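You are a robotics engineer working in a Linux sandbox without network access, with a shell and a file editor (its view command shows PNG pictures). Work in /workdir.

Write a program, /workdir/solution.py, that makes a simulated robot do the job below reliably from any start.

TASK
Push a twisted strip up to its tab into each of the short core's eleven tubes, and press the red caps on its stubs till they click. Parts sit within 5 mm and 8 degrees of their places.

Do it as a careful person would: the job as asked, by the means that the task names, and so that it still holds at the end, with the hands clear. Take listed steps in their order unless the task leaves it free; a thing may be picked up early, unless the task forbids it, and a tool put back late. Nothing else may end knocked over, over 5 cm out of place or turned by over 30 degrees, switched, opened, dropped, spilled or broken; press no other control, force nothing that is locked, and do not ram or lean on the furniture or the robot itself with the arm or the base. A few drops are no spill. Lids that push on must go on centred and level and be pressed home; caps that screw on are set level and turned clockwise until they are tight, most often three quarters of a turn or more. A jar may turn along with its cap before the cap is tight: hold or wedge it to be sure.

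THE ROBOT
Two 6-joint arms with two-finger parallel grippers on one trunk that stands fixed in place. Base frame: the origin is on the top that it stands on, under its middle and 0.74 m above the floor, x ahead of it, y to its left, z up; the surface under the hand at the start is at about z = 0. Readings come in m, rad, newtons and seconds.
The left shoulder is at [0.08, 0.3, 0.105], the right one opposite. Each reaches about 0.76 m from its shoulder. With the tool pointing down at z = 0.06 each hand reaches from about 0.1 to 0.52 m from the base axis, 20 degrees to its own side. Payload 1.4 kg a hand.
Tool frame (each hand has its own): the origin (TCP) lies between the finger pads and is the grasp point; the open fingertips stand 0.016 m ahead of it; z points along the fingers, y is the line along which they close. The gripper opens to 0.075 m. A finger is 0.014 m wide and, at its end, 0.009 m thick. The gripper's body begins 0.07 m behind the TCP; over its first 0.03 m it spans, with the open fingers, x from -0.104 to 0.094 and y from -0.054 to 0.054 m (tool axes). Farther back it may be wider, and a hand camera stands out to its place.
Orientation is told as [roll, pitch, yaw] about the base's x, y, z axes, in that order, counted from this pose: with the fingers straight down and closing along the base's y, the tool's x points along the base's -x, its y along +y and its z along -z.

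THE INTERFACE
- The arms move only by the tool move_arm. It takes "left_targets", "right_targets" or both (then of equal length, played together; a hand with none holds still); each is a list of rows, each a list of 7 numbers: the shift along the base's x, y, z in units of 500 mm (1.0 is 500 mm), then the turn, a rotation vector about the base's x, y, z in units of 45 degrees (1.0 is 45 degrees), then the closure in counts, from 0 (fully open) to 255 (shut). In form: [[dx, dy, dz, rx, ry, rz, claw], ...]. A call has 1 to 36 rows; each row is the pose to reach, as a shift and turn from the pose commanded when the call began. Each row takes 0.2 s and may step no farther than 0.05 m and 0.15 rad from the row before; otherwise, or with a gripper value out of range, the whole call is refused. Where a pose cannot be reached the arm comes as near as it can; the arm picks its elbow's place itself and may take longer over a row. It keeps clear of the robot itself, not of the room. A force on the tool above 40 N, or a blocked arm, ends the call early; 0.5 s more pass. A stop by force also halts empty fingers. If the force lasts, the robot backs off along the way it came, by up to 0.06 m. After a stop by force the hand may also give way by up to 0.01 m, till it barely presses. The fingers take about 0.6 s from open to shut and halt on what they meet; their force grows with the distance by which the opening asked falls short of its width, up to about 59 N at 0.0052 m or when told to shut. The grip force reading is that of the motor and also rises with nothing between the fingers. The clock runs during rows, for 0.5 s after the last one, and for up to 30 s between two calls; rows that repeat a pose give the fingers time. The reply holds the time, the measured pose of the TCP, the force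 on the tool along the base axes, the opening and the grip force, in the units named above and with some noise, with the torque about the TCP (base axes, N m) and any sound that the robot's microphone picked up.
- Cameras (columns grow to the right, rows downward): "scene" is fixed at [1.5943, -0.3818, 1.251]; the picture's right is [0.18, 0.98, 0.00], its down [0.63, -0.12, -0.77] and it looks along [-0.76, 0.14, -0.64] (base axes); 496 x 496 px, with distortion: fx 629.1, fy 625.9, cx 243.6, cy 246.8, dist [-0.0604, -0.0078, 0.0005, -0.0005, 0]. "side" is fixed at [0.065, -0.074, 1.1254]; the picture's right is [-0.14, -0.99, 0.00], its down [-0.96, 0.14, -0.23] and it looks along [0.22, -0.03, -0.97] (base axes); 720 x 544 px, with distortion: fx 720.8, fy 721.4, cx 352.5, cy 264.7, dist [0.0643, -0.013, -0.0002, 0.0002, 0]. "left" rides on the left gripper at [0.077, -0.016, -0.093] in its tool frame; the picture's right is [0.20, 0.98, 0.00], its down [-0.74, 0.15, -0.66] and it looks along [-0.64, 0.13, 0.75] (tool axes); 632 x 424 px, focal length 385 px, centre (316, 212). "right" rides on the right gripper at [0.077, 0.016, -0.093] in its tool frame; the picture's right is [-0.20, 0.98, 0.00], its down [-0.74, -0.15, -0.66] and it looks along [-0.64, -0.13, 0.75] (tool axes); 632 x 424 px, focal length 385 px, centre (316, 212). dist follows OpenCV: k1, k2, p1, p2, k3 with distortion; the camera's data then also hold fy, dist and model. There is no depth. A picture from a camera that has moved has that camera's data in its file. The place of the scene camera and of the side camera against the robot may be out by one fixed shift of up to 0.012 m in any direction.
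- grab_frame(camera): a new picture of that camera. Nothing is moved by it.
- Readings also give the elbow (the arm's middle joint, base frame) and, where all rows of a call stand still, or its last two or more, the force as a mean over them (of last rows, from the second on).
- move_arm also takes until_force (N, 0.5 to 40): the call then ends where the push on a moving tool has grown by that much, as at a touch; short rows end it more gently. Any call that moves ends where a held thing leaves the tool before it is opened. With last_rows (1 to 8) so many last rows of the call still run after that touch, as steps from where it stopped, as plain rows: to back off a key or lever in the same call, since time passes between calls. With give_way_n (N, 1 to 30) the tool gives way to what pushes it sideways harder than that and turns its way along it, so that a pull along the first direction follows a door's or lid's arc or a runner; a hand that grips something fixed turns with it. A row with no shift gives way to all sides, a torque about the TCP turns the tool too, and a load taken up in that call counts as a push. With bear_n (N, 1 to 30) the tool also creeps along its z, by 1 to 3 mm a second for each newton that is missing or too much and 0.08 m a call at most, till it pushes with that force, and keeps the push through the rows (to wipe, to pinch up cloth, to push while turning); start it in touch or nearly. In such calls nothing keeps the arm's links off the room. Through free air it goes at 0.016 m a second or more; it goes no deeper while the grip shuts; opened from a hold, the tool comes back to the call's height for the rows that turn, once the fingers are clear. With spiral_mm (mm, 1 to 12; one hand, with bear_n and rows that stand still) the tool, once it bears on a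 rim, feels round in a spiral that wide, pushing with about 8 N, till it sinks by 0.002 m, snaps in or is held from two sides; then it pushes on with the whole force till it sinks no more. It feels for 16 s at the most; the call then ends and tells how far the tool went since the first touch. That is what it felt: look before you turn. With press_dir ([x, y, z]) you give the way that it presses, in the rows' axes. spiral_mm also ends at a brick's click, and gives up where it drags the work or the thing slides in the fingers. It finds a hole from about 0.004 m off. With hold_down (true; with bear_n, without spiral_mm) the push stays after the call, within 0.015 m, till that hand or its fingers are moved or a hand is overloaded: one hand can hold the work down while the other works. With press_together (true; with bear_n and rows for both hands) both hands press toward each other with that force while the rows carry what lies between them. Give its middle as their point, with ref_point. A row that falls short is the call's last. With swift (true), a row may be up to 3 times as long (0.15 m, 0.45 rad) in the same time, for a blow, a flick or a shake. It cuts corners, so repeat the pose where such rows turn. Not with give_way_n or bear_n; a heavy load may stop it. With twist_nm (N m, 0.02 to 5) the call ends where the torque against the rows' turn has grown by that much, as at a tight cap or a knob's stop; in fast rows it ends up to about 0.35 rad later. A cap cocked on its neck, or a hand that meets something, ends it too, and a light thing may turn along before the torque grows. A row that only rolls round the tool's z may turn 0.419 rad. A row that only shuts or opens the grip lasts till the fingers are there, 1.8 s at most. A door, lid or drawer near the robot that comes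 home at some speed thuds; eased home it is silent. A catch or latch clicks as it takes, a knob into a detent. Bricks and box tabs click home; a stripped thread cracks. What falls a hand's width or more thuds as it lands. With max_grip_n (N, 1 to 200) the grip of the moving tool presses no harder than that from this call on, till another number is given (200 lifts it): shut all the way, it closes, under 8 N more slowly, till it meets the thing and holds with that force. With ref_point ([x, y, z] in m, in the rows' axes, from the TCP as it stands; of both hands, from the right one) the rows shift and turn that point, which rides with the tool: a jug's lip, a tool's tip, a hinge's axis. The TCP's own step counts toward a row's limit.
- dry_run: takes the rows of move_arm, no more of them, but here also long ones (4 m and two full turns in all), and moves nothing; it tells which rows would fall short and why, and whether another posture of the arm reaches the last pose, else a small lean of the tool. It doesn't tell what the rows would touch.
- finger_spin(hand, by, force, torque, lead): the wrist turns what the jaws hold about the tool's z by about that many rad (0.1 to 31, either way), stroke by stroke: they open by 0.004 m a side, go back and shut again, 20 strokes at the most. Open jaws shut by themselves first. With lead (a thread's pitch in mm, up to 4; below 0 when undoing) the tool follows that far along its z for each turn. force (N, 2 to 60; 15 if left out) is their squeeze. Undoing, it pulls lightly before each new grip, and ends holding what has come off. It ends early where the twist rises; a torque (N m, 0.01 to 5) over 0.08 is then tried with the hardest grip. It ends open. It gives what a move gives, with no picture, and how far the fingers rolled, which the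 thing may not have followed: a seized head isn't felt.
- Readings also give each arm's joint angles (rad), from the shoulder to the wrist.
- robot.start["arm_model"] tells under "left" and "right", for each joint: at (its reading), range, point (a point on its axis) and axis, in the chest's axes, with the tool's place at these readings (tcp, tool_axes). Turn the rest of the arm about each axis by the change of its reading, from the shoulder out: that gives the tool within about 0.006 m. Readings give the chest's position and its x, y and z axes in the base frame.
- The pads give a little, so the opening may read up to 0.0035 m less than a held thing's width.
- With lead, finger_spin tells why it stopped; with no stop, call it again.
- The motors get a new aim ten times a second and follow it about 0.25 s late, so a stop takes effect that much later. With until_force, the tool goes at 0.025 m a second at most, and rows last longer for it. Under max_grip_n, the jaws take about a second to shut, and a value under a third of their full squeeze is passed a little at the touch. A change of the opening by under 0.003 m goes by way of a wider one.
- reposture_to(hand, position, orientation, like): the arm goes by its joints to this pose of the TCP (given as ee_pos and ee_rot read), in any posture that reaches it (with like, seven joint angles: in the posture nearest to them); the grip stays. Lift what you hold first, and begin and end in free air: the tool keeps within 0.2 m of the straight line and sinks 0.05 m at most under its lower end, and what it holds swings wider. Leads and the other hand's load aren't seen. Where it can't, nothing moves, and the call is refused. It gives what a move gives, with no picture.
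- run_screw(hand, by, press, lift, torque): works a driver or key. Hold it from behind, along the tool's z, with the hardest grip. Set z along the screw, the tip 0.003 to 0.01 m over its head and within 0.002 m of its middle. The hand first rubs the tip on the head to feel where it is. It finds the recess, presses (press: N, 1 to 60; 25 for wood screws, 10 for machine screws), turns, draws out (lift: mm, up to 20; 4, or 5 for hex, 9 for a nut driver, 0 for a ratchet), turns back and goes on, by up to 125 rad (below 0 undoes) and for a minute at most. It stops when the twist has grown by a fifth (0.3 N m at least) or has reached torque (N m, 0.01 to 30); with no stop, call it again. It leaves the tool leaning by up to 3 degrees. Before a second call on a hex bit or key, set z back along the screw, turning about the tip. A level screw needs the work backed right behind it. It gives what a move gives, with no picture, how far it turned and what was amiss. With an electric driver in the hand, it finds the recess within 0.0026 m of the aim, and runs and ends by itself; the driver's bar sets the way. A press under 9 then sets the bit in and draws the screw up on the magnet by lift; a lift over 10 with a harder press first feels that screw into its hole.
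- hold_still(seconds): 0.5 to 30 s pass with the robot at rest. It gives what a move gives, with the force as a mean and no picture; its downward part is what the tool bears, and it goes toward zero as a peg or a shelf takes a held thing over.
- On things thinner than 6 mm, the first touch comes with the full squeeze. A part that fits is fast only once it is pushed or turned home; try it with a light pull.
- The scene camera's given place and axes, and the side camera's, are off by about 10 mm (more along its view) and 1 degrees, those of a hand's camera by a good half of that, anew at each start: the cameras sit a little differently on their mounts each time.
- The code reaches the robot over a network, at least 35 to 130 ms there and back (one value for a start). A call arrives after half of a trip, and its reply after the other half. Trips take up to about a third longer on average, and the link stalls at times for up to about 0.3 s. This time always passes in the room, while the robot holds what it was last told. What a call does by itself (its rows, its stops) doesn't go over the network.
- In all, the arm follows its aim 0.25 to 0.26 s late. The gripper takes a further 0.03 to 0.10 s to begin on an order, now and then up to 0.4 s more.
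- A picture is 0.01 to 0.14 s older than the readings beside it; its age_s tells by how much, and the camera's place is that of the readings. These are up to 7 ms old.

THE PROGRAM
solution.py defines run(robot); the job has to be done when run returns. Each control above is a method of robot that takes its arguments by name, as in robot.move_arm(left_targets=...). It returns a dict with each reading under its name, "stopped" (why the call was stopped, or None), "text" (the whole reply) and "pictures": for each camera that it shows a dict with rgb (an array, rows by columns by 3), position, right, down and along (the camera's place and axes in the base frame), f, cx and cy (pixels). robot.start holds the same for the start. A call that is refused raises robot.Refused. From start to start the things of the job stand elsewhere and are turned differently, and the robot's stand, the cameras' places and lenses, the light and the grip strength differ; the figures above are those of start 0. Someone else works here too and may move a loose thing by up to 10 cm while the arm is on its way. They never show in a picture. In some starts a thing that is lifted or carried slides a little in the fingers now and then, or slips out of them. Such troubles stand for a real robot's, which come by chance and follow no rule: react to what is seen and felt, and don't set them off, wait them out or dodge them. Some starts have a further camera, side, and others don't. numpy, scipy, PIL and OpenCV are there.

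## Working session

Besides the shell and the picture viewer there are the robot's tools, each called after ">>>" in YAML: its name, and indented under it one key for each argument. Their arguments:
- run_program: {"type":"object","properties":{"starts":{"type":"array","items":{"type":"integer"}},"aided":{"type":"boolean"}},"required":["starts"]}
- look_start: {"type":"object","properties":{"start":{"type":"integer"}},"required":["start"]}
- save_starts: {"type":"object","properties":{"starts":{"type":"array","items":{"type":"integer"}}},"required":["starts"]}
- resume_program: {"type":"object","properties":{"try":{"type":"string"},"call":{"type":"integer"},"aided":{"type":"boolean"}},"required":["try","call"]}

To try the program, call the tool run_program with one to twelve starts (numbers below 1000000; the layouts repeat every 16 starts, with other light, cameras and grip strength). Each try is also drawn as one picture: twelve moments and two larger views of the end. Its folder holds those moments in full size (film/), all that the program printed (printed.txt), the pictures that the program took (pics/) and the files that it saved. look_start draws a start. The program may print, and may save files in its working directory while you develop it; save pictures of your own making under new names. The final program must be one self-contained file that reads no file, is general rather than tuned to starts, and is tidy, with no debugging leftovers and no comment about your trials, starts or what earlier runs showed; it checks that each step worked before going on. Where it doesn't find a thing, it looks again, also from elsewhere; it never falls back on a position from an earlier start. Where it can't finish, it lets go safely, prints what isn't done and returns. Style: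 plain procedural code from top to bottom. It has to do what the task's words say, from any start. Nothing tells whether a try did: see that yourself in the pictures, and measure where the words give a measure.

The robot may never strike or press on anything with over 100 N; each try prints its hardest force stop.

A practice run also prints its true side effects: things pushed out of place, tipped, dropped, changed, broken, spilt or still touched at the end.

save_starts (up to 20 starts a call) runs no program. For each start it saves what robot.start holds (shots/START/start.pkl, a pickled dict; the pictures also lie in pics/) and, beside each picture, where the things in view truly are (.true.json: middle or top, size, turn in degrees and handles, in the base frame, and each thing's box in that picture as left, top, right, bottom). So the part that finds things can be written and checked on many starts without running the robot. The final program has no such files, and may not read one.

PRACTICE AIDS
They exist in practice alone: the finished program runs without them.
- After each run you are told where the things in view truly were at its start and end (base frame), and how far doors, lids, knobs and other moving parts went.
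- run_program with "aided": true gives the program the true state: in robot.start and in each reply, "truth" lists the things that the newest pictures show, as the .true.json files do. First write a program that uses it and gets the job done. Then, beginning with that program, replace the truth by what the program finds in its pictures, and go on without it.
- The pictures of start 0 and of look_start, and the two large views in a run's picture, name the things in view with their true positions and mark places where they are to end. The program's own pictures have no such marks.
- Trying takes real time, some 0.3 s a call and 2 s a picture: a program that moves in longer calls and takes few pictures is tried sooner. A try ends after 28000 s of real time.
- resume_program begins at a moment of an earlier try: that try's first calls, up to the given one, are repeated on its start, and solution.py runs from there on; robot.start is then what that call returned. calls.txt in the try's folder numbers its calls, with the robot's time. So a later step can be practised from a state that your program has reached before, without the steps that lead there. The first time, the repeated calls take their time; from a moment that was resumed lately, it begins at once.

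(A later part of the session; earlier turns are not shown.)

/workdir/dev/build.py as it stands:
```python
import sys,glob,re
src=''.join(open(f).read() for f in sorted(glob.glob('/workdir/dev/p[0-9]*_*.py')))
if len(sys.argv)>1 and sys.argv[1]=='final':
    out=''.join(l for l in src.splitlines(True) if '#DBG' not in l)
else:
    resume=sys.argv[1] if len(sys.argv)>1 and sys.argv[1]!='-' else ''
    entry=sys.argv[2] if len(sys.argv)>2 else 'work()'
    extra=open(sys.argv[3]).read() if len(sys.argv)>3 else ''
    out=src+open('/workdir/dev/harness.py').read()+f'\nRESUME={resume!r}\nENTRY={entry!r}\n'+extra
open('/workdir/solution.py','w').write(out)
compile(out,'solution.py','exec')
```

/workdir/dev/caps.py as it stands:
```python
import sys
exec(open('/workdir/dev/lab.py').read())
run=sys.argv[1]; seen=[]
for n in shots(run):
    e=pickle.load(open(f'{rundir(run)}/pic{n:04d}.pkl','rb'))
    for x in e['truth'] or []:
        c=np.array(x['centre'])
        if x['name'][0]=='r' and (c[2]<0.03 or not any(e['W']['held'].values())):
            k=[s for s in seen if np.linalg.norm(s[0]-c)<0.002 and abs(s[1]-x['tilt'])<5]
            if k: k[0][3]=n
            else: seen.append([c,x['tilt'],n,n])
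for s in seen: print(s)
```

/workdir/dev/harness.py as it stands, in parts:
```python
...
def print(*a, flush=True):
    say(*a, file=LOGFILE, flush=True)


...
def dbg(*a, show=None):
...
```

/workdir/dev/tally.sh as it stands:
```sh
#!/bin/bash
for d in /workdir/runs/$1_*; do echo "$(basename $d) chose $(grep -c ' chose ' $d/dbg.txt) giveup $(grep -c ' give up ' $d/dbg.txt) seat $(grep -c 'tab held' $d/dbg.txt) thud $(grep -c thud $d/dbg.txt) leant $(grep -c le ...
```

```bash
cd /workdir/dev; cat lg.sh; for r in "151 578 588" "157 706 716" "157 898 908" "159 194 204" "159 453 463"; do set -- $r; echo "== $1"; W=190 ./lg.sh 046_start$1 $2 $3 | grep -vE "every row|would fall" | head -24; done
```

```text
#!/bin/bash
# lg.sh run from to [pattern]
cat /workdir/runs/$1*/dbg.txt | awk -v a=$2 -v b=$3 '$1>=a && $1<=b' | grep -E "${4:-.}" | sed -E 's/ d[0-9]+_[a-z ]+\.jpg//; s/stopped in row [0-9]+ \([a-z]+ hand\): the force on the tool changed.*(got|go) ?/TOUCH /; s/stopped in row [0-9]+ \([a-z]+ hand\): //; s/; the commanded pose.*//; s/\(the readings are.*//; s/hand out of reach, approached as far as the arm can/OOR/; s/checkpoint; //' | cut -c1-${W:-140}
== 151
578 at grasp [-0.7,0.4,-1.7,-0.2,-0.1,0.2] 
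579 shut 0.022 51.3 True [0.1,-3.1,-1.9,0.6,-0.2,-0.3] 
584   >> the force on the tool passed its limit at 40 N 
584 down 10.47 [4.4,-5.1,0.0] [0.1, -0.6, 10.3] 
585 laid [0.325,0.355,0.007] 34.85 -84.74 0.0007 
587 sim 1008.0 real 1892 cpu 250
587 chose 1 left [0.325,0.355,0.007] 34.85 -84.74 False 
== 157
712   >> the force on the tool passed its limit at 45 N 
712 down 13 [-3.4,0.3,0.0] [-0.7, 0.2, 13.8] 
713 laid [0.223,-0.346,0.007] -92.58 82.26 0.0008 
== 157
900 plan -0.00114 (-0.063, 40, 15, -1, 0.001, 0.03, -41) True 
904   >> the force on the tool passed its limit at 46 N 
904 down 7.558 [-0.596,-0.573,-0.493] [2.2, -0.8, 1.5] 
905 at grasp [-3.3,0.8,-9.5,-0.5,0.0,0.3] 
906 shut 0.0006 55.8 True [-3.9,0.1,-9.9,-0.3,0.1,0.1] 
== 159
198 down 2.703 [-2.9,-2.0,0.0] [0.8, -0.1, 25.7] 
199 at grasp [-1.6,-0.3,-5.3,0.4,-0.2,-0.2] 
200   >> the force on the tool passed its limit at 40 N 
200 shut 0.0181 0.1 True [-2.1,-8.7,-5.9,2.4,0.1,-1.1] 
201 roll 0 
== 159
454 close True 196.6 [0.187,0.114,0.009] -11.15 -47.86
455 plan -0.000271 (-0.063, -24, 5, 1, 0.001, 0.024, -24) False 
459   >> the force on the tool passed its limit at 41 N 
459 down 8.111 [-0.7,1.8,-0.7] [1.9, 4.6, 14.9] 
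460 sim 832.8 real 1655 cpu 242
460 chose 5 right [0.229,-0.102,0.01] 12.06 1.692e-12 False 
462 close True 190.9 [0.229,-0.102,0.01] 12.64 0.1776
462 plan -0.0004251 (-0.063, 0, 15, 1, 0.005, 0.014, 0) False 
```

```bash
cd /workdir/dev; python build.py; (timeout 560 python fake2.py 0 1 2 3 4 5 6 7 > /tmp/f1.txt 2>&1 &); timeout 560 python fake2.py 8 9 10 11 12 13 14 15 > /tmp/f2.txt 2>&1; sleep 15; cut -c1-330 /tmp/f1.txt /tmp/f2.txt
```

```text
0 [ 0.36  -0.106] R^[[-0.09, 0.13], [-0.02, 0.01]] R R R R R Le rs- L ln L ln L ls- R | 12 s 20 []
1 [ 0.36  -0.073] rn-^[[-0.02, 0.04], [-0.01, -0.1]] R R R R R Le Re L re- Re ls- R ls- R | 18 s 31 []
2 [ 0.36  -0.056] re-^[[-0.04, 0.04], [-0.15, -0.04]] Re R R Re L L L L Re le- Re R^[[-0.04, -0.19], [-0.07, -0.05]] | 6 s 4 []
3 [ 0.36  -0.056] ln^[[-0.17, 0.08], [-0.04, 0.04]] ln-^[[-0.01, 0.08], [-0.15, 0.1]] rs- rs ls- lcap(40, 0)^[[-0.01, -0.03]] rn^[[-0.04, -0.18], [-0.04, -0.04]] R R Re R L Le L R rs- L le- Re ln L | 26 s 40 []
4 [ 0.36  -0.006] lcap(40, 0)^[[-0.02, 0.13]] L^[[-0.15, 0.06], [-0.01, 0.03]] rn-^[[-0.01, -0.02], [-0.1, -0.13]] L L L L L R R R rs- R survey rcap(10, 30) rn-^[[0.0, -0.17], [-0.14, -0.17]] rs- R^[[-0.15, -0.07], [-0.04, -0.17]] | 11 s 14 []
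5 [0.31  0.094] ln^[[-0.01, 0.03], [-0.02, -0.11]] ln le le L L L L Le Le R R ln L re- Re survey lcap(10, -90) ln Re | 66 s 55 []
6 [ 0.36  -0.156] R^[[-0.04, 0.11], [-0.03, 0.25]] rs-^[[-0.04, -0.07], [-0.13, -0.18]] rn-^[[-0.0, 0.05], [-0.14, 0.05]] Re R R R R^[[-0.1, -0.03], [-0.05, -0.17]] R ls R L ls- R le- Re | 9 s 17 []
7 [ 0.36  -0.156] rs^[[-0.18, -0.1], [-0.04, -0.1]] rs-^[[-0.04, 0.03], [-0.17, -0.03]] rn^[[-0.01, 0.09], [-0.01, 0.23]] R R R R R R R rn R L Le ls- R | 18 s 26 []
8 [ 0.31  -0.106] rn^[[-0.14, -0.16], [-0.02, -0.08]] R le-^[[-0.02, 0.27], [-0.04, 0.14]] Re rs-^[[-0.02, 0.1], [-0.08, -0.02]] R R R R L L rs- R ln- R ln- R | 16 s 39 []
9 [0.36  0.144] ls^[[-0.14, 0.2], [-0.04, 0.1]] ls^[[-0.08, 0.04], [0.0, -0.07]] L Le L L L L L R R R survey lcap(10, -45) rn R | 24 s 103 []
10 [ 0.31  -0.106] rs^[[-0.03, 0.01], [-0.06, 0.14]] rs R^[[-0.13, -0.18], [-0.02, -0.08]] R^[[-0.04, -0.02], [-0.18, 0.01]] R R rs- R rs- R L L ln- R le- Re ls- R | 24 s 41 []
11 [ 0.36  -0.057] R^[[-0.07, 0.15], [0.07, 0.15]] R R R R^[[-0.07, -0.12], [-0.05, 0.02]] L L L rn- L rs- L ln Le | 12 s 52 []
12 [0.36  0.077] L^[[-0.04, -0.06], [-0.12, -0.18]] ls- L ln- L ln Le ln L R R R R ln- Re rs- L | 16 s 46 []
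13 [ 0.36  -0.189] rcap(40, 0)^[[-0.02, 0.05]] rs-^[[-0.02, -0.08], [-0.16, -0.13]] rn^[[0.0, -0.16], [-0.01, -0.3]] R R R R R R rs- R ls R re- Re L le- Re | 29 s 67 []
14 [ 0.36  -0.006] L^[[-0.11, -0.12], [-0.0, -0.03]] L L L L R R L R ln ln le Re survey rcap(20, 15) rn R | 25 s 37 []
15 [0.36  0.044] rn-^[[-0.01, -0.11], [-0.13, -0.17]] L L Le L Le L R Le rs- R rn R survey lcap(10, -45) R | 12 s 16 []
```

```bash
cd /workdir/runs; python - <<'EOF'
import glob,re,collections
C=collections.Counter()
for d in sorted(glob.glob('04[0-6]_start*')+glob.glob('03[3-9]_start*')):
    try: L=open(d+'/dbg.txt').read().split('\n')
    except: continue
    cur=None
    def fin():
        if cur: C[(cur['kind'],cur['res'])]+=1
        if cur and cur['res'] not in('ok','noplan') : print(d,cur)
    for l in L:
        w=l.split()
        if len(w)<2: continue
        if w[1]=='chose':
            fin(); cur=None
            if w[2]=='cap': cur=dict(kind='move' if w[-1]=='True' else 'stub',res='noplan',n=w[0])
        elif cur:
            if w[1]=='shut' : cur['res']='shut'+w[4]
            if w[1] in('laid','press'): cur['res']='ok' if cur['res'] not in('giveup',) else cur['res']
            if w[1]=='give': cur['res']='giveup'
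            if w[1]=='fallen': cur['res']='fallen'
    fin()
print(C)
EOF
```

```text
035_start35 {'kind': 'stub', 'res': 'shutFalse', 'n': '671'}
035_start53 {'kind': 'stub', 'res': 'fallen', 'n': '708'}
035_start53 {'kind': 'stub', 'res': 'fallen', 'n': '715'}
035_start53 {'kind': 'stub', 'res': 'fallen', 'n': '749'}
035_start53 {'kind': 'stub', 'res': 'fallen', 'n': '769'}
035_start53 {'kind': 'stub', 'res': 'fallen', 'n': '775'}
035_start53 {'kind': 'stub', 'res': 'fallen', 'n': '817'}
035_start53 {'kind': 'stub', 'res': 'fallen', 'n': '823'}
035_start61 {'kind': 'move', 'res': 'giveup', 'n': '58'}
036_start56 {'kind': 'stub', 'res': 'giveup', 'n': '697'}
036_start56 {'kind': 'move', 'res': 'fallen', 'n': '807'}
038_start101 {'kind': 'move', 'res': 'giveup', 'n': '55'}
039_start101 {'kind': 'stub', 'res': 'fallen', 'n': '908'}
039_start101 {'kind': 'stub', 'res': 'fallen', 'n': '914'}
039_start101 {'kind': 'stub', 'res': 'fallen', 'n': '920'}
043_start115 {'kind': 'move', 'res': 'shutFalse', 'n': '51'}
046_start147 {'kind': 'move', 'res': 'fallen', 'n': '252'}
Counter({('stub', 'ok'): 89, ('move', 'ok'): 15, ('move', 'noplan'): 11, ('stub', 'fallen'): 10, ('stub', 'noplan'): 6, ('move', 'giveup'): 2, ('move', 'fallen'): 2, ('stub', 'shutFalse'): 1, ('stub', 'giveup'): 1, ('move', 'shutFalse'): 1})
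```

```bash
cd /workdir/dev; python build.py; df -h /workdir | tail -1; du -sh /workdir/runs
```

```text
/dev/vda        252G  6.5G   75G   8% /
4.9G	/workdir/runs
```

>>> run_program:
  starts: [179,186,189,180,181,185,190,191,177,183,184,188]
  aided: true

```text
start 179: the program ran to its end; ended at 1561 s after 990 calls; force stops 0; side effects: none; picture: runs/047_start179/film.png
truly, at the start (base frame, m): tabbed strip middle [0.282, 0.034, 0.009], turned 175.0 degrees; tabbed strip middle [0.257, 0.003, 0.009], turned -18.0 degrees; tabbed strip middle [0.285, 0.257, 0.027], turned -24.0 degrees; tabbed strip middle [0.344, 0.415, 0.009], turned -33.0 degrees; tabbed strip middle [0.191, 0.168, 0.009], turned -149.0 degrees; tabbed strip middle [0.359, 0.162, 0.03], turned 0.0 degrees; tabbed strip middle [0.359, -0.274, 0.03], turned 0.0 degrees; tabbed strip middle [0.207, -0.321, 0.013], turned 146.0 degrees; tabbed strip middle [0.221, -0.136, 0.01], turned -63.0 degrees; tabbed strip middle [0.322, -0.163, 0.009], turned 91.0 degrees; tabbed strip middle [0.325, -0.483, 0.01], turned -9.0 degrees; red dust cap middle [0.339, -0.087, 0.01], turned -2.0 degrees; red dust cap middle [0.293, -0.222, 0.01], turned 101.0 degrees; leaflet middle [0.632, -0.05, 0.133], turned -89.0 degrees
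truly, at the end (base frame, m): tabbed strip middle [0.409, -0.055, 0.043], turned 0.0 degrees; tabbed strip middle [0.409, 0.057, 0.043], turned 0.0 degrees; tabbed strip middle [0.409, 0.029, 0.043], turned -1.0 degrees; tabbed strip middle [0.409, -0.083, 0.043], turned 0.0 degrees; tabbed strip middle [0.409, 0.001, 0.043], turned 1.0 degrees; tabbed strip middle [0.409, -0.026, 0.043], turned 0.0 degrees; tabbed strip middle [0.409, -0.168, 0.043], turned 0.0 degrees; tabbed strip middle [0.409, 0.084, 0.043], turned 0.0 degrees; tabbed strip middle [0.409, -0.14, 0.043], turned 0.0 degrees; tabbed strip middle [0.408, -0.111, 0.043], turned 0.0 degrees; tabbed strip middle [0.409, -0.195, 0.043], turned 0.0 degrees; red dust cap middle [0.415, -0.19, 0.081], turned 101.0 degrees; red dust cap middle [0.415, 0.08, 0.081], turned 160.0 degrees

start 186: the program ran to its end; ended at 1706 s after 982 calls; force stops 6, the hardest at 47 N; side effects: none; picture: runs/047_start186/film.png
truly, at the start (base frame, m): tabbed strip middle [0.206, 0.36, 0.009], turned -103.0 degrees; tabbed strip middle [0.353, 0.342, 0.009], turned -1.0 degrees; tabbed strip middle [0.162, 0.148, 0.009], turned 86.0 degrees; tabbed strip middle [0.365, 0.214, 0.026], turned 178.0 degrees; tabbed strip middle [0.309, 0.145, 0.03], turned 0.0 degrees; tabbed strip middle [0.309, 0.112, 0.03], turned 0.0 degrees; tabbed strip middle [0.145, -0.037, 0.009], turned 152.0 degrees; tabbed strip middle [0.204, -0.111, 0.009], turned 167.0 degrees; tabbed strip middle [0.267, -0.031, 0.01], turned 104.0 degrees; tabbed strip middle [0.236, -0.237, 0.01], turned 44.0 degrees; tabbed strip middle [0.303, -0.541, 0.01], turned -163.0 degrees; red dust cap middle [0.158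, -0.08, 0.01], turned 65.0 degrees; red dust cap middle [0.251, -0.158, 0.01], turned 162.0 degrees; leaflet middle [0.586, -0.112, 0.133], turned -90.0 degrees
truly, at the end (base frame, m): tabbed strip middle [0.358, -0.02, 0.043], turned 0.0 degrees; tabbed strip middle [0.359, -0.078, 0.043], turned 0.0 degrees; tabbed strip middle [0.356, -0.217, 0.043], turned 1.0 degrees; tabbed strip middle [0.357, 0.036, 0.043], turned 0.0 degrees; tabbed strip middle [0.359, -0.133, 0.043], turned 0.0 degrees; tabbed strip middle [0.359, -0.189, 0.043], turned 0.0 degrees; tabbed strip middle [0.359, -0.105, 0.043], turned 0.0 degrees; tabbed strip middle [0.359, 0.006, 0.043], turned 0.0 degrees; tabbed strip middle [0.359, -0.16, 0.043], turned 0.0 degrees; tabbed strip middle [0.359, -0.245, 0.043], turned 0.0 degrees; tabbed strip middle [0.359, -0.048, 0.043], turned 0.0 degrees; red dust cap middle [0.365, -0.24, 0.081], turned 41.0 degrees; red dust cap middle [0.365, 0.03, 0.081], turned 162.0 degrees; leaflet middle [0.586, -0.112, 0.133], turned -90.0 degrees

start 189: the program ran to its end; ended at 1782 s after 1117 calls; force stops 0; side effects: none; picture: runs/047_start189/film.png
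truly, at the start (base frame, m): tabbed strip middle [0.355, 0.282, 0.009], turned -1.0 degrees; tabbed strip middle [0.368, 0.306, 0.009], turned 173.0 degrees; tabbed strip middle [0.359, 0.161, 0.03], turned 0.0 degrees; tabbed strip middle [0.194, 0.002, 0.009], turned -6.0 degrees; tabbed strip middle [0.359, 0.095, 0.03], turned 0.0 degrees; tabbed strip middle [0.359, 0.062, 0.03], turned 0.0 degrees; tabbed strip middle [0.242, -0.391, 0.009], turned -90.0 degrees; tabbed strip middle [0.228, -0.137, 0.009], turned 130.0 degrees; tabbed strip middle [0.268, -0.292, 0.009], turned -161.0 degrees; tabbed strip middle [0.359, -0.415, 0.018], turned -94.0 degrees; tabbed strip middle [0.393, -0.585, 0.01], turned -164.0 degrees; red dust cap middle [0.179, 0.03, 0.01], turned 28.0 degrees; red dust cap middle [0.332, -0.141, 0.01], turned -130.0 degrees; leaflet middle [0.627, -0.177, 0.133], turned -92.0 degrees
truly, at the end (base frame, m): tabbed strip middle [0.409, -0.127, 0.043], turned 1.0 degrees; tabbed strip middle [0.409, -0.099, 0.043], turned 0.0 degrees; tabbed strip middle [0.409, -0.155, 0.043], turned 0.0 degrees; tabbed strip middle [0.409, -0.016, 0.043], turned 0.0 degrees; tabbed strip middle [0.409, -0.211, 0.043], turned 0.0 degrees; tabbed strip middle [0.409, -0.24, 0.043], turned 0.0 degrees; tabbed strip middle [0.409, -0.266, 0.043], turned 0.0 degrees; tabbed strip middle [0.409, -0.295, 0.043], turned 0.0 degrees; tabbed strip middle [0.409, -0.184, 0.043], turned 0.0 degrees; tabbed strip middle [0.409, -0.043, 0.043], turned 0.0 degrees; tabbed strip middle [0.409, -0.071, 0.043], turned 1.0 degrees; red dust cap middle [0.66, 0.083, 0.012], turned -142.0 degrees; red dust cap middle [0.415, -0.02, 0.081], turned -86.0 degrees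; leaflet middle [0.627, -0.177, 0.133], turned -92.0 degrees

start 180: the program ran to its end; ended at 1137 s after 714 calls; force stops 0; side effects: none; picture: runs/047_start180/film.png
truly, at the start (base frame, m): tabbed strip middle [0.359, 0.377, 0.03], turned 0.0 degrees; tabbed strip middle [0.359, 0.344, 0.03], turned 0.0 degrees; tabbed strip middle [0.326, 0.483, 0.009], turned 49.0 degrees; tabbed strip middle [0.216, 0.361, 0.009], turned 91.0 degrees; tabbed strip middle [0.281, 0.038, 0.009], turned -15.0 degrees; tabbed strip middle [0.191, 0.169, 0.009], turned 61.0 degrees; tabbed strip middle [0.291, -0.174, 0.01], turned -178.0 degrees; tabbed strip middle [0.359, -0.257, 0.03], turned 0.0 degrees; tabbed strip middle [0.303, -0.083, 0.01], turned -129.0 degrees; tabbed strip middle [0.347, -0.412, 0.01], turned 6.0 degrees; tabbed strip middle [0.359, -0.356, 0.03], turned 0.0 degrees; red dust cap middle [0.33, 0.121, 0.01], turned -37.0 degrees; red dust cap middle [0.2, -0.138, 0.01], turned 11.0 degrees; leaflet middle [0.639, -0.005, 0.133], turned -90.0 degrees
truly, at the end (base frame, m): tabbed strip middle [0.409, 0.08, 0.043], turned -1.0 degrees; tabbed strip middle [0.409, 0.051, 0.043], turned -1.0 degrees; tabbed strip middle [0.409, 0.107, 0.043], turned -1.0 degrees; tabbed strip middle [0.409, 0.024, 0.043], turned 0.0 degrees; tabbed strip middle [0.409, 0.136, 0.043], turned -1.0 degrees; tabbed strip middle [0.409, -0.004, 0.043], turned 0.0 degrees; tabbed strip middle [0.409, -0.117, 0.043], turned 0.0 degrees; tabbed strip middle [0.409, -0.033, 0.043], turned 0.0 degrees; tabbed strip middle [0.408, -0.089, 0.043], turned 0.0 degrees; tabbed strip middle [0.409, -0.061, 0.043], turned 1.0 degrees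; tabbed strip middle [0.409, -0.145, 0.043], turned 0.0 degrees; red dust cap middle [0.415, -0.14, 0.081], turned -39.0 degrees; red dust cap middle [0.415, 0.13, 0.081], turned 30.0 degrees

start 181: the program ran to its end; ended at 1367 s after 846 calls; force stops 0; side effects: none; picture: runs/047_start181/film.png
truly, at the start (base frame, m): tabbed strip middle [0.309, 0.477, 0.03], turned 0.0 degrees; tabbed strip middle [0.182, 0.242, 0.009], turned -100.0 degrees; tabbed strip middle [0.309, 0.411, 0.03], turned 0.0 degrees; tabbed strip middle [0.186, 0.412, 0.009], turned 90.0 degrees; tabbed strip middle [0.228, 0.544, 0.009], turned 6.0 degrees; tabbed strip middle [0.292, 0.054, 0.009], turned -95.0 degrees; tabbed strip middle [0.162, 0.034, 0.009], turned -32.0 degrees; tabbed strip middle [0.173, -0.091, 0.01], turned -160.0 degrees; tabbed strip middle [0.201, -0.136, 0.019], turned -13.0 degrees; tabbed strip middle [0.307, -0.347, 0.01], turned 45.0 degrees; tabbed strip middle [0.309, -0.256, 0.03], turned 0.0 degrees; red dust cap middle [0.167, 0.055, 0.01], turned 141.0 degrees; red dust cap middle [0.287, 0.182, 0.01], turned -26.0 degrees; leaflet middle [0.579, 0.076, 0.133], turned -91.0 degrees
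truly, at the end (base frame, m): tabbed strip middle [0.359, 0.151, 0.043], turned 0.0 degrees; tabbed strip middle [0.358, -0.016, 0.043], turned 0.0 degrees; tabbed strip middle [0.359, 0.179, 0.043], turned 1.0 degrees; tabbed strip middle [0.357, 0.095, 0.043], turned 0.0 degrees; tabbed strip middle [0.359, 0.208, 0.043], turned 0.0 degrees; tabbed strip middle [0.359, 0.236, 0.043], turned 0.0 degrees; tabbed strip middle [0.359, -0.045, 0.043], turned 0.0 degrees; tabbed strip middle [0.359, 0.123, 0.043], turned 0.0 degrees; tabbed strip middle [0.359, 0.011, 0.043], turned 0.0 degrees; tabbed strip middle [0.358, 0.039, 0.043], turned 0.0 degrees; tabbed strip middle [0.358, 0.067, 0.043], turned 1.0 degrees; red dust cap middle [0.365, 0.23, 0.081], turned 171.0 degrees; red dust cap middle [0.365, -0.04, 0.081], turned 1.0 degrees; leaflet middle [0.579, 0.076, 0.133], turned -91.0 degrees

start 185: the program ran to its end; ended at 1304 s after 947 calls; force stops 0; side effects: none; picture: runs/047_start185/film.png
truly, at the start (base frame, m): tabbed strip middle [0.272, 0.293, 0.009], turned -48.0 degrees; tabbed strip middle [0.326, 0.54, 0.022], turned 22.0 degrees; tabbed strip middle [0.359, 0.461, 0.03], turned 0.0 degrees; tabbed strip middle [0.323, 0.129, 0.009], turned -55.0 degrees; tabbed strip middle [0.359, 0.395, 0.03], turned 0.0 degrees; tabbed strip middle [0.359, 0.362, 0.03], turned 0.0 degrees; tabbed strip middle [0.359, -0.074, 0.03], turned 0.0 degrees; tabbed strip middle [0.196, -0.028, 0.009], turned 174.0 degrees; tabbed strip middle [0.359, -0.14, 0.03], turned 0.0 degrees; tabbed strip middle [0.385, -0.264, 0.009], turned 12.0 degrees; tabbed strip middle [0.235, -0.263, 0.009], turned -79.0 degrees; red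 dust cap middle [0.174, 0.019, 0.01], turned -68.0 degrees; red dust cap middle [0.193, 0.104, 0.01], turned -6.0 degrees; leaflet middle [0.628, 0.129, 0.133], turned -91.0 degrees
truly, at the end (base frame, m): tabbed strip middle [0.409, 0.145, 0.043], turned 0.0 degrees; tabbed strip middle [0.409, 0.285, 0.043], turned 1.0 degrees; tabbed strip middle [0.409, 0.257, 0.043], turned 1.0 degrees; tabbed strip middle [0.408, 0.117, 0.043], turned 0.0 degrees; tabbed strip middle [0.409, 0.228, 0.043], turned 0.0 degrees; tabbed strip middle [0.409, 0.2, 0.043], turned 0.0 degrees; tabbed strip middle [0.409, 0.172, 0.043], turned 0.0 degrees; tabbed strip middle [0.409, 0.005, 0.043], turned 0.0 degrees; tabbed strip middle [0.409, 0.089, 0.043], turned 0.0 degrees; tabbed strip middle [0.409, 0.061, 0.043], turned 0.0 degrees; tabbed strip middle [0.406, 0.033, 0.043], turned 0.0 degrees; red dust cap middle [0.415, 0.01, 0.081], turned -10.0 degrees; red dust cap middle [0.415, 0.28, 0.081], turned 24.0 degrees; leaflet middle [0.628, 0.129, 0.133], turned -91.0 degrees

start 190: the program ran to its end; ended at 1200 s after 627 calls; force stops 14, the hardest at 58 N; side effects: none; picture: runs/047_start190/film.png
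truly, at the start (base frame, m): tabbed strip middle [0.359, 0.377, 0.03], turned 0.0 degrees; tabbed strip middle [0.359, 0.344, 0.03], turned 0.0 degrees; tabbed strip middle [0.295, 0.472, 0.009], turned 81.0 degrees; tabbed strip middle [0.359, 0.278, 0.03], turned 0.0 degrees; tabbed strip middle [0.217, 0.075, 0.009], turned -118.0 degrees; tabbed strip middle [0.248, 0.301, 0.009], turned -91.0 degrees; tabbed strip middle [0.177, -0.194, 0.009], turned -154.0 degrees; tabbed strip middle [0.413, -0.399, 0.009], turned 13.0 degrees; tabbed strip middle [0.303, -0.082, 0.01], turned 42.0 degrees; tabbed strip middle [0.359, -0.323, 0.03], turned 0.0 degrees; tabbed strip middle [0.359, -0.356, 0.03], turned 0.0 degrees; red dust cap middle [0.287, -0.048, 0.01], turned -115.0 degrees; red dust cap middle [0.301, 0.007, 0.01], turned -5.0 degrees; leaflet middle [0.636, -0.007, 0.133], turned -90.0 degrees
truly, at the end (base frame, m): tabbed strip middle [0.286, 0.251, 0.028], turned -166.0 degrees; tabbed strip middle [0.319, 0.466, 0.009], turned 62.0 degrees; tabbed strip middle [0.294, 0.48, 0.009], turned 55.0 degrees; tabbed strip middle [0.357, 0.276, 0.03], turned 0.0 degrees; tabbed strip middle [0.217, 0.075, 0.009], turned -118.0 degrees; tabbed strip middle [0.249, 0.301, 0.009], turned -91.0 degrees; tabbed strip middle [0.227, -0.178, 0.009], turned -74.0 degrees; tabbed strip middle [0.409, -0.117, 0.043], turned 0.0 degrees; tabbed strip middle [0.409, -0.145, 0.043], turned 1.0 degrees; tabbed strip middle [0.409, -0.061, 0.043], turned 0.0 degrees; tabbed strip middle [0.409, -0.089, 0.043], turned 0.0 degrees; red dust cap middle [0.247, -0.058, 0.01], turned -109.0 degrees; red dust cap middle [0.301, 0.007, 0.01], turned -5.0 degrees;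 leaflet middle [0.636, -0.007, 0.133], turned -90.0 degrees

start 191: the program ran to its end; ended at 1342 s after 785 calls; force stops 0; side effects: none; picture: runs/047_start191/film.png
truly, at the start (base frame, m): tabbed strip middle [0.327, 0.544, 0.009], turned 29.0 degrees; tabbed strip middle [0.294, 0.228, 0.009], turned -4.0 degrees; tabbed strip middle [0.359, 0.361, 0.03], turned 0.0 degrees; tabbed strip middle [0.226, 0.156, 0.009], turned -17.0 degrees; tabbed strip middle [0.359, 0.295, 0.03], turned 0.0 degrees; tabbed strip middle [0.216, 0.334, 0.009], turned -71.0 degrees; tabbed strip middle [0.201, 0.045, 0.009], turned 170.0 degrees; tabbed strip middle [0.275, -0.176, 0.023], turned 168.0 degrees; tabbed strip middle [0.363, -0.411, 0.01], turned -84.0 degrees; tabbed strip middle [0.226, -0.275, 0.009], turned -112.0 degrees; tabbed strip middle [0.289, -0.098, 0.009], turned -154.0 degrees; red dust cap middle [0.301, 0.182, 0.01], turned 83.0 degrees; red dust cap middle [0.27, 0.004, 0.01], turned 121.0 degrees; leaflet middle [0.639, 0.045, 0.133], turned -90.0 degrees
truly, at the end (base frame, m): tabbed strip middle [0.409, 0.184, 0.043], turned 0.0 degrees; tabbed strip middle [0.409, 0.101, 0.043], turned -1.0 degrees; tabbed strip middle [0.409, 0.157, 0.043], turned -1.0 degrees; tabbed strip middle [0.409, 0.073, 0.043], turned -1.0 degrees; tabbed strip middle [0.409, 0.017, 0.043], turned 0.0 degrees; tabbed strip middle [0.409, 0.129, 0.043], turned -1.0 degrees; tabbed strip middle [0.409, -0.096, 0.043], turned 0.0 degrees; tabbed strip middle [0.409, -0.039, 0.043], turned 0.0 degrees; tabbed strip middle [0.409, -0.011, 0.043], turned 0.0 degrees; tabbed strip middle [0.409, -0.067, 0.043], turned 0.0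 degrees; tabbed strip middle [0.409, 0.045, 0.043], turned -1.0 degrees; red dust cap middle [0.415, 0.18, 0.081], turned 100.0 degrees; red dust cap middle [0.415, -0.09, 0.081], turned 129.0 degrees

start 177: the program ran to its end; ended at 1195 s after 775 calls; force stops 0; side effects: none; picture: runs/047_start177/film.png
truly, at the start (base frame, m): tabbed strip middle [0.324, 0.162, 0.029], turned 119.0 degrees; tabbed strip middle [0.276, 0.272, 0.024], turned 25.0 degrees; tabbed strip middle [0.332, 0.363, 0.009], turned 12.0 degrees; tabbed strip middle [0.345, -0.107, 0.009], turned -84.0 degrees; tabbed strip middle [0.238, 0.045, 0.009], turned 20.0 degrees; tabbed strip middle [0.22, -0.066, 0.01], turned 12.0 degrees; tabbed strip middle [0.211, -0.21, 0.01], turned 141.0 degrees; tabbed strip middle [0.359, -0.357, 0.03], turned 0.0 degrees; tabbed strip middle [0.359, -0.39, 0.03], turned 0.0 degrees; tabbed strip middle [0.363, -0.518, 0.011], turned 113.0 degrees; tabbed strip middle [0.205, -0.342, 0.01], turned 42.0 degrees; red dust cap middle [0.448, 0.174, 0.01], turned -25.0 degrees; red dust cap middle [0.234, -0.117, 0.01], turned 1.0 degrees; leaflet middle [0.633, -0.081, 0.133], turned -91.0 degrees
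truly, at the end (base frame, m): tabbed strip middle [0.409, -0.049, 0.043], turned 1.0 degrees; tabbed strip middle [0.409, -0.021, 0.043], turned 0.0 degrees; tabbed strip middle [0.408, 0.008, 0.043], turned 0.0 degrees; tabbed strip middle [0.409, 0.035, 0.043], turned 0.0 degrees; tabbed strip middle [0.409, -0.105, 0.043], turned 1.0 degrees; tabbed strip middle [0.407, -0.133, 0.043], turned 1.0 degrees; tabbed strip middle [0.409, -0.245, 0.043], turned 1.0 degrees; tabbed strip middle [0.409, -0.189, 0.043], turned 1.0 degrees; tabbed strip middle [0.409, -0.218, 0.043], turned 0.0 degrees; tabbed strip middle [0.408, -0.077, 0.043], turned 0.0 degrees; tabbed strip middle [0.409, -0.161, 0.043], turned 1.0 degrees; red dust cap middle [0.415, 0.03, 0.081], turned -23.0 degrees; red dust cap middle [0.415, -0.24, 0.081], turned -28.0 degrees

start 183: the program ran to its end; ended at 1338 s after 907 calls; force stops 0; side effects: none; picture: runs/047_start183/film.png
truly, at the start (base frame, m): tabbed strip middle [0.194, 0.126, 0.009], turned 91.0 degrees; tabbed strip middle [0.325, 0.272, 0.012], turned -51.0 degrees; tabbed strip middle [0.359, 0.161, 0.03], turned 0.0 degrees; tabbed strip middle [0.347, 0.008, 0.015], turned 89.0 degrees; tabbed strip middle [0.255, -0.155, 0.009], turned -155.0 degrees; tabbed strip middle [0.238, -0.017, 0.009], turned 97.0 degrees; tabbed strip middle [0.191, -0.378, 0.009], turned -3.0 degrees; tabbed strip middle [0.359, -0.407, 0.03], turned 0.0 degrees; tabbed strip middle [0.253, -0.255, 0.01], turned 3.0 degrees; tabbed strip middle [0.359, -0.473, 0.03], turned 0.0 degrees; tabbed strip middle [0.405, -0.565, 0.009], turned 46.0 degrees; red dust cap middle [0.133, -0.098, 0.01], turned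 2.0 degrees; red dust cap middle [0.289, -0.303, 0.01], turned 29.0 degrees; leaflet middle [0.635, -0.147, 0.133], turned -90.0 degrees
truly, at the end (base frame, m): tabbed strip middle [0.409, -0.183, 0.043], turned 1.0 degrees; tabbed strip middle [0.409, -0.043, 0.043], turned 0.0 degrees; tabbed strip middle [0.409, -0.071, 0.043], turned -1.0 degrees; tabbed strip middle [0.409, -0.211, 0.043], turned 1.0 degrees; tabbed strip middle [0.409, -0.239, 0.043], turned 0.0 degrees; tabbed strip middle [0.409, -0.267, 0.043], turned 1.0 degrees; tabbed strip middle [0.409, -0.099, 0.043], turned 1.0 degrees; tabbed strip middle [0.409, -0.155, 0.043], turned 0.0 degrees; tabbed strip middle [0.409, -0.015, 0.043], turned 0.0 degrees; tabbed strip middle [0.409, -0.295, 0.043], turned 0.0 degrees; tabbed strip middle [0.409, -0.127, 0.043], turned 1.0 degrees; red dust cap middle [0.415, -0.29, 0.081], turned -28.0 degrees; red dust cap middle [0.415, -0.02, 0.081], turned 29.0 degrees; leaflet middle [0.635, -0.147, 0.133], turned -90.0 degrees

start 184: the program ran to its end; ended at 1756 s after 1005 calls; force stops 1, the hardest at 40 N; side effects: none; picture: runs/047_start184/film.png
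truly, at the start (base frame, m): tabbed strip middle [0.279, 0.099, 0.015], turned -100.0 degrees; tabbed strip middle [0.309, 0.244, 0.03], turned 0.0 degrees; tabbed strip middle [0.309, 0.211, 0.03], turned 0.0 degrees; tabbed strip middle [0.127, 0.029, 0.009], turned 95.0 degrees; tabbed strip middle [0.259, -0.065, 0.009], turned -117.0 degrees; tabbed strip middle [0.304, 0.323, 0.009], turned 169.0 degrees; tabbed strip middle [0.198, -0.434, 0.01], turned -90.0 degrees; tabbed strip middle [0.226, -0.226, 0.01], turned 32.0 degrees; tabbed strip middle [0.309, -0.39, 0.03], turned 0.0 degrees; tabbed strip middle [0.309, -0.423, 0.03], turned 0.0 degrees; tabbed strip middle [0.344, -0.528, 0.01], turned -178.0 degrees; red dust cap middle [0.171, 0.199, 0.01], turned -179.0 degrees; red dust cap middle [0.24, -0.053, 0.01], turned -10.0 degrees; leaflet middle [0.576, -0.121, 0.133], turned -92.0 degrees
truly, at the end (base frame, m): tabbed strip middle [0.359, -0.133, 0.043], turned 0.0 degrees; tabbed strip middle [0.358, -0.021, 0.043], turned 0.0 degrees; tabbed strip middle [0.359, -0.078, 0.043], turned 0.0 degrees; tabbed strip middle [0.359, -0.162, 0.043], turned 0.0 degrees; tabbed strip middle [0.359, 0.006, 0.043], turned 0.0 degrees; tabbed strip middle [0.359, -0.05, 0.043], turned 0.0 degrees; tabbed strip middle [0.359, 0.035, 0.043], turned 0.0 degrees; tabbed strip middle [0.359, -0.189, 0.043], turned 0.0 degrees; tabbed strip middle [0.359, -0.218, 0.043], turned 0.0 degrees; tabbed strip middle [0.359, -0.245, 0.043], turned 0.0 degrees; tabbed strip middle [0.359, -0.106, 0.043], turned 0.0 degrees; red dust cap middle [0.365, -0.24, 0.081], turned 127.0 degrees; red dust cap middle [0.365, 0.03, 0.081], turned -25.0 degrees; leaflet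 middle [0.576, -0.121, 0.133], turned -92.0 degrees

start 188: the program ran to its end; ended at 1288 s after 831 calls; force stops 0; side effects: none; picture: runs/047_start188/film.png
truly, at the start (base frame, m): tabbed strip middle [0.256, 0.46, 0.01], turned 176.0 degrees; tabbed strip middle [0.212, 0.327, 0.009], turned 141.0 degrees; tabbed strip middle [0.455, 0.41, 0.009], turned 78.0 degrees; tabbed strip middle [0.239, 0.185, 0.019], turned -177.0 degrees; tabbed strip middle [0.279, -0.046, 0.009], turned -125.0 degrees; tabbed strip middle [0.346, 0.36, 0.018], turned 104.0 degrees; tabbed strip middle [0.368, -0.41, 0.009], turned 131.0 degrees; tabbed strip middle [0.359, -0.207, 0.03], turned 0.0 degrees; tabbed strip middle [0.359, -0.24, 0.03], turned 0.0 degrees; tabbed strip middle [0.359, -0.273, 0.03], turned 0.0 degrees; tabbed strip middle [0.207, -0.31, 0.009], turned -76.0 degrees; red dust cap middle [0.277, 0.184, 0.01], turned 73.0 degrees; red dust cap middle [0.278, 0.121, 0.01], turned -177.0 degrees; leaflet middle [0.632, 0.07, 0.133], turned -91.0 degrees
truly, at the end (base frame, m): tabbed strip middle [0.409, 0.129, 0.043], turned -1.0 degrees; tabbed strip middle [0.409, -0.038, 0.043], turned -1.0 degrees; tabbed strip middle [0.409, 0.101, 0.043], turned -1.0 degrees; tabbed strip middle [0.409, 0.157, 0.043], turned -1.0 degrees; tabbed strip middle [0.409, 0.185, 0.043], turned -1.0 degrees; tabbed strip middle [0.409, -0.067, 0.043], turned -1.0 degrees; tabbed strip middle [0.409, -0.094, 0.043], turned 0.0 degrees; tabbed strip middle [0.408, 0.073, 0.043], turned 0.0 degrees; tabbed strip middle [0.409, 0.046, 0.043], turned 0.0 degrees; tabbed strip middle [0.408, 0.017, 0.043], turned 0.0 degrees; tabbed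 strip middle [0.409, -0.011, 0.043], turned 0.0 degrees; red dust cap middle [0.415, 0.18, 0.081], turned 74.0 degrees; red dust cap middle [0.415, -0.09, 0.081], turned 167.0 degrees
```

```bash
cd /workdir/dev; ./tally.sh 047; cat sm.sh; ./sm.sh 047_start190 | cut -c1-170 | head -70
```

```text
047_start177 chose 19 giveup 0 seat 21 thud 0 leant 0 
047_start179 chose 25 giveup 2 seat 21 thud 0 leant 0 
047_start180 chose 16 giveup 0 seat 18 thud 0 leant 0 
047_start181 chose 23 giveup 0 seat 19 thud 1 leant 0 
047_start183 chose 21 giveup 0 seat 21 thud 0 leant 0 
047_start184 chose 32 giveup 1 seat 15 thud 0 leant 0 
047_start185 chose 17 giveup 0 seat 23 thud 0 leant 0 
047_start186 chose 22 giveup 0 seat 33 thud 0 leant 0 
047_start188 chose 20 giveup 0 seat 18 thud 0 leant 0 
047_start189 chose 28 giveup 1 seat 21 thud 1 leant 0 Not done: the right stub has no cap. 
047_start190 chose 43 giveup 0 seat 10 thud 0 leant 0 exit 
047_start191 chose 18 giveup 0 seat 19 thud 0 leant 0 
#!/bin/bash
# sm.sh run [from]: one line a step
W=220 ./lg.sh $1 ${2:-0} 9999 "chose|plan|give up|shut|>>|CRASH|Error|exit|Not done|tab held" | grep -v "head pan.*]$" | sed -E 's/head pan, tilt: \[[^]]*\] \| //' | awk '$2=="chose"{printf "\n%s %s%s",$1,$3,substr($4,1,1); if($NF=="True") printf "*"} $2=="plan"{printf " %s%s%s%s%s%s%s",$4,$5,$6,$7,$8,$9,$10} $2=="shut"{printf " %s%s",$3,($5=="True"?"":" EMPTY")} $2=="give"{printf " GIVEUP@%s %s",$1,$4} $2=="tab"{printf " %s",($4=="True"?"s":"MISS")} $2==">>"{printf " [%s %s %s %s]",$1,$3,$4,$5}'; echo; tail -n 12 /workdir/runs/$1*/dbg.txt | grep -E "Not done|exit|Error"

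58 10r (-0.063,0,15,1,0.005,0.015,-2) 0.0009 s s s
126 9l*
131 9l*
135 9r (-0.063,16,15,1,0.001,0.026,31) 0.0005 s s s
195 8r (-0.063,0,15,1,0.003,0.014,-1) 0.0009 s
235 7r (-0.063,0,15,1,0.003,0.014,0) 0.0009 s s s
294 0l
298 0l (-0.063,16,5,1,0.001,0.032,48) [307 the force on]
308 0l
312 0l
316 0l (-0.063,16,15,1,0.001,0.029,39) [325 the force on]
327 0l (-0.063,16,5,1,0.001,0.027,33) [336 the force on]
342 0l*
346 0l (-0.063,-16,15,1,0.001,0.027,-32) [355 the force on]
358 0l (-0.063,8,15,1,0.003,0.017,6) [363 the force on]
368 0l
372 0l (-0.063,8,15,1,0.005,0.035,-84) [381 the force on]
382 0l (-0.063,-16,15,1,0.001,0.027,-33) [390 the force on]
411 0l*
425 0l
437 0l
441 0l (-0.063,16,15,1,0.001,0.029,39) [450 the force on]
455 0l* NoneNone
459 0l*
463 0l
467 0l
471 0l
475 0l (-0.063,16,15,1,0.003,0.035,90) [483 the force on]
485 0l
489 0l
494 0l (-0.063,-16,15,1,0.001,0.026,-29) [503 the force on]
508 0l* (-0.063,8,15,1,0.001,0.017,7) [513 the force on]
518 0l* NoneNone
522 0l (-0.063,16,15,1,0.001,0.028,35) [531 the force on]
532 0l
549 0l* (0.023,8,25,1,0.003,0.02,-56) [558 the force on]
559 0l (-0.063,16,15,1,0.001,0.029,39) [568 the force on]
570 0r* (-0.063,-24,5,-1,0.001,0.023,-22) 0.0005
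590 0l
593 0l
597 0l (-0.063,0,15,1,0.005,0.014,-1)
607 capN* (20,15,0.046,0.0)True 0.0222
624 0l
exit
```

```bash
cd /workdir/dev; python caps.py 047_start189 | tail -20; grep -nE "chose cap|give up|fallen|turn " ../runs/047_start189/dbg.txt | cut -c1-170
```

```text
[array([0.179, 0.03 , 0.01 ]), 0, 5, 788]
[array([ 0.332, -0.141,  0.01 ]), 0, 5, 203]
[array([0.201, 0.238, 0.01 ]), 0, 221, 983]
[array([0.308, 0.352, 0.01 ]), 0, 822, 956]
[array([0.66 , 0.083, 0.012]), 90, 971, 1116]
[array([ 0.415, -0.02 ,  0.081]), 0, 1023, 1116]
18:58 chose cap None right [0.335,-0.14,0.01] True 
53:200 chose cap None right [0.337,-0.139,0.01] True 
312:786 chose cap None left [0.18,0.03,0.01] True 
382:954 chose cap 0 left [0.308,0.356,0.009] False 
389:965 give up False [0.416,-0.017,0.147] 
391:981 chose cap 0 left [0.201,0.242,0.01] False 
```

```bash
cd /workdir/dev; W=200 ./lg.sh 047_start190 225 345 | cut -c1-200 | head -90
```

```text
229 tab held True 0.0005 [0.9,-0.4,1.1,-0.1,-0.0,-0.1] 
230 squared True [-5.9, -0.2, 11.0] [1.0,-1.4,-2.2,0.5,0.7,-0.8] 
234 tab True 0.7339 [-0.0,-0.0,-1.4,0.2,-0.0,0.0] [(0.409, 0.043, 180)]
234 sim 451.3 real 918 cpu 112
235 chose 7 right [0.342,-0.34,0.03] -3.02 1.002 False 
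237 close True 192.5 [0.343,-0.343,0.03] -2.628 -0.4196
238 plan -0.0001316 (-0.063, 0, 15, 1, 0.003, 0.014, 0) False 
243 down 0.1059 [0.241,-0.556,0.001] [0.7, 0.2, 1.4] 
244 at grasp [-0.434,-0.171,-0.503,0.015,-0.067,-0.084] 
245 shut 0.0009 58.7 True [-0.1,0.7,-1.0,-0.4,-0.0,0.4] 
246 roll 0 
251 grip 0.7804 0.6013 1 [-5.2,-0.3,-2.8,-0.0,0.4,-0.9] [-0.084,0.209,0.176]
251 off 145.3 3.101 4.195 
254 grip 0.7971 0.5875 1 [-4.0,-0.5,-2.8,-1.1,0.7,-1.3] [-0.096,0.209,0.173]
254 off 133.2 0.6173 1.364 
257 grip 0.7788 0.5869 1 [0.227,-0.028,-0.888,-0.478,-0.162,-0.069] [-0.134,0.21,0.174]
257 enter True 95.18 1.137 1.25 [-0.9, -1.0, -2.1] 
258 in 16.08 16.14 0.0009 [-2.3, -1.4, 0.0] 
264 tab held True 0.0008 [-0.361,0.208,0.429,0.199,-0.248,-0.003] 
265 squared True [-4.6, -1.0, 9.3] [-0.1,-0.7,-1.7,0.1,0.1,-0.2] 
269 tab True 0.8278 [-0.2,-0.6,-1.4,10.7,-0.0,0.0] [(0.409, 0.043, 0)]
278 tab held True 0.0006 [0.228,-0.385,-0.824,-0.07,-0.448,-0.142] 
279 squared True [-4.8, 0.0, 5.1] [2.7,-0.2,-1.7,-0.0,0.7,-0.0] 
283 tab True 0.535 [0.5,1.4,-1.3,-8.2,0.0,-0.0] [(0.409, 0.043, 0)]
285 tab True 0.9035 [0.1,1.0,-1.3,-4.9,0.0,0.0] [(0.409, 0.043, 0)]
289 tab held True 0.0008 [0.667,-0.477,0.762,-0.234,-0.059,-0.086] 
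290 squared True [-2.2, 0.1, 2.7] [5.1,-1.1,-2.6,0.2,0.6,-0.4] 
294 tab True 0.8034 [-0.1,-0.4,-1.4,0.8,-0.0,-0.1] [(0.409, 0.043, 0)]
294 sim 544.4 real 1087 cpu 127
294 chose 0 left [0.299,0.463,0.009] 77.81 57.06 False 
296 close False 0 [0.299,0.463,0.009] 77.81 57.06
298 scan False 0 [0.299,0.463,0.009] 77.81 57.06
298 sim 555.3 real 1112 cpu 134
298 chose 0 left [0.298,0.488,0.009] 78.98 63.29 False 
300 close True 148.6 [0.293,0.481,0.01] 78.48 64.04
300 plan -0.00148 (-0.063, 16, 5, 1, 0.001, 0.032, 48) False 
307   >> the force on the tool passed its limit at 48 N 
307 down 18.08 [-1.1,-0.4,0.3] [2.5, 0.3, 17.9] 
308 sim 573.2 real 1137 cpu 137
308 chose 0 left [0.358,0.263,0.035] -3.395 2.164 False 
310 close False 0 [0.358,0.263,0.035] -3.395 2.164
312 scan False 0 [0.358,0.263,0.035] -3.395 2.164
312 sim 584.4 real 1172 cpu 151
312 chose 0 left [0.205,0.076,0.01] -120.2 60.52 False 
314 close False 0 [0.205,0.076,0.01] -120.2 60.52
316 scan False 0 [0.205,0.076,0.01] -120.2 60.52
316 sim 600.4 real 1194 cpu 153
316 chose 0 left [0.23,0.067,0.009] -120.5 55.93 False 
318 close True 163.6 [0.228,0.061,0.009] -120.6 55.44
318 plan 0.001596 (-0.063, 16, 15, 1, 0.001, 0.029, 39) False 
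325   >> the force on the tool passed its limit at 53 N 
325 down 15.65 [-1.3,1.5,-0.6] [-3.8, 1.6, 18.7] 
326 sim 614.9 real 1217 cpu 157
327 chose 0 left [0.293,0.481,0.01] 78.48 64.04 False 
329 close True 202.8 [0.288,0.476,0.009] 76.67 48.79
329 plan -0.0001329 (-0.063, 16, 5, 1, 0.001, 0.027, 33) False 
336   >> the force on the tool passed its limit at 51 N 
336 down 16.25 [-0.423,0.413,0.148] [1.9, 0.9, 18.6] 
337 sim 639.1 real 1255 cpu 166
342 chose 0 left [0.376,0.366,0.021] 175.4 -61.06 True 
344 close False 0 [0.376,0.366,0.021] 175.4 -61.06
```

```bash
cd /workdir/dev; W=200 ./lg.sh 047_start189 950 985; grep -E "^(95[5-9]|96[0-9]) " ../runs/047_start189/calls.txt | cut -c1-200
```

```text
950 tab True 0.8908 [0.2,-1.1,-1.3,0.1,-0.0,-0.0] [(0.409, 0.043, 0)]
950 sim 1446.9 real 2602 cpu 311
952 tab True 0.9243 [0.2,0.2,-1.4,0.5,-0.0,-0.0] [(0.409, 0.043, 0)]
952 sim 1449.4 real 2606 cpu 312
954 tab True 0.8786 [-0.0,0.0,-1.4,0.8,-0.0,-0.0] [(0.409, 0.043, 180)]
954 sim 1451.8 real 2610 cpu 313
954 chose cap 0 left [0.308,0.356,0.009] False 
956 close True 1.01 [0.308,0.354,0.01] -1.539e-05 0.02228
956 plan -0.001301 (20, 0, 0.046, 0.0) False 
961 down -0.8181 [-0.2,-1.1,0.0] [-0.4, -0.6, -0.5] 
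962 at grasp [0.516,-0.575,0.793,-0.211,-0.097,0.037] 
963 shut 0.0228 55.9 True [0.2,-0.7,1.0,-0.1,-0.1,0.3] 
965   >> heard: thud | the held thing left the tool
965 give up False [0.416,-0.017,0.147] 
979 sim 1504.1 real 2660 cpu 327
981 chose cap 0 left [0.201,0.242,0.01] False 
983 close True 1.01 [0.202,0.237,0.01] -2.269e-06 0.03577
985 plan -0.0002753 (20, 15, 0.046, 0.0) False 
955 1456.7 s move_arm
956 1456.8 s grab_frame
957 1460.0 s move_arm
958 1460.9 s move_arm
959 1462.1 s move_arm
960 1462.8 s move_arm
961 1464.4 s move_arm
962 1465.2 s move_arm
963 1466.4 s move_arm
964 1468.1 s move_arm
965 1471.8 s move_arm
966 1472.8 s move_arm
967 1473.7 s move_arm
968 1474.7 s move_arm
969 1476.3 s move_arm
```

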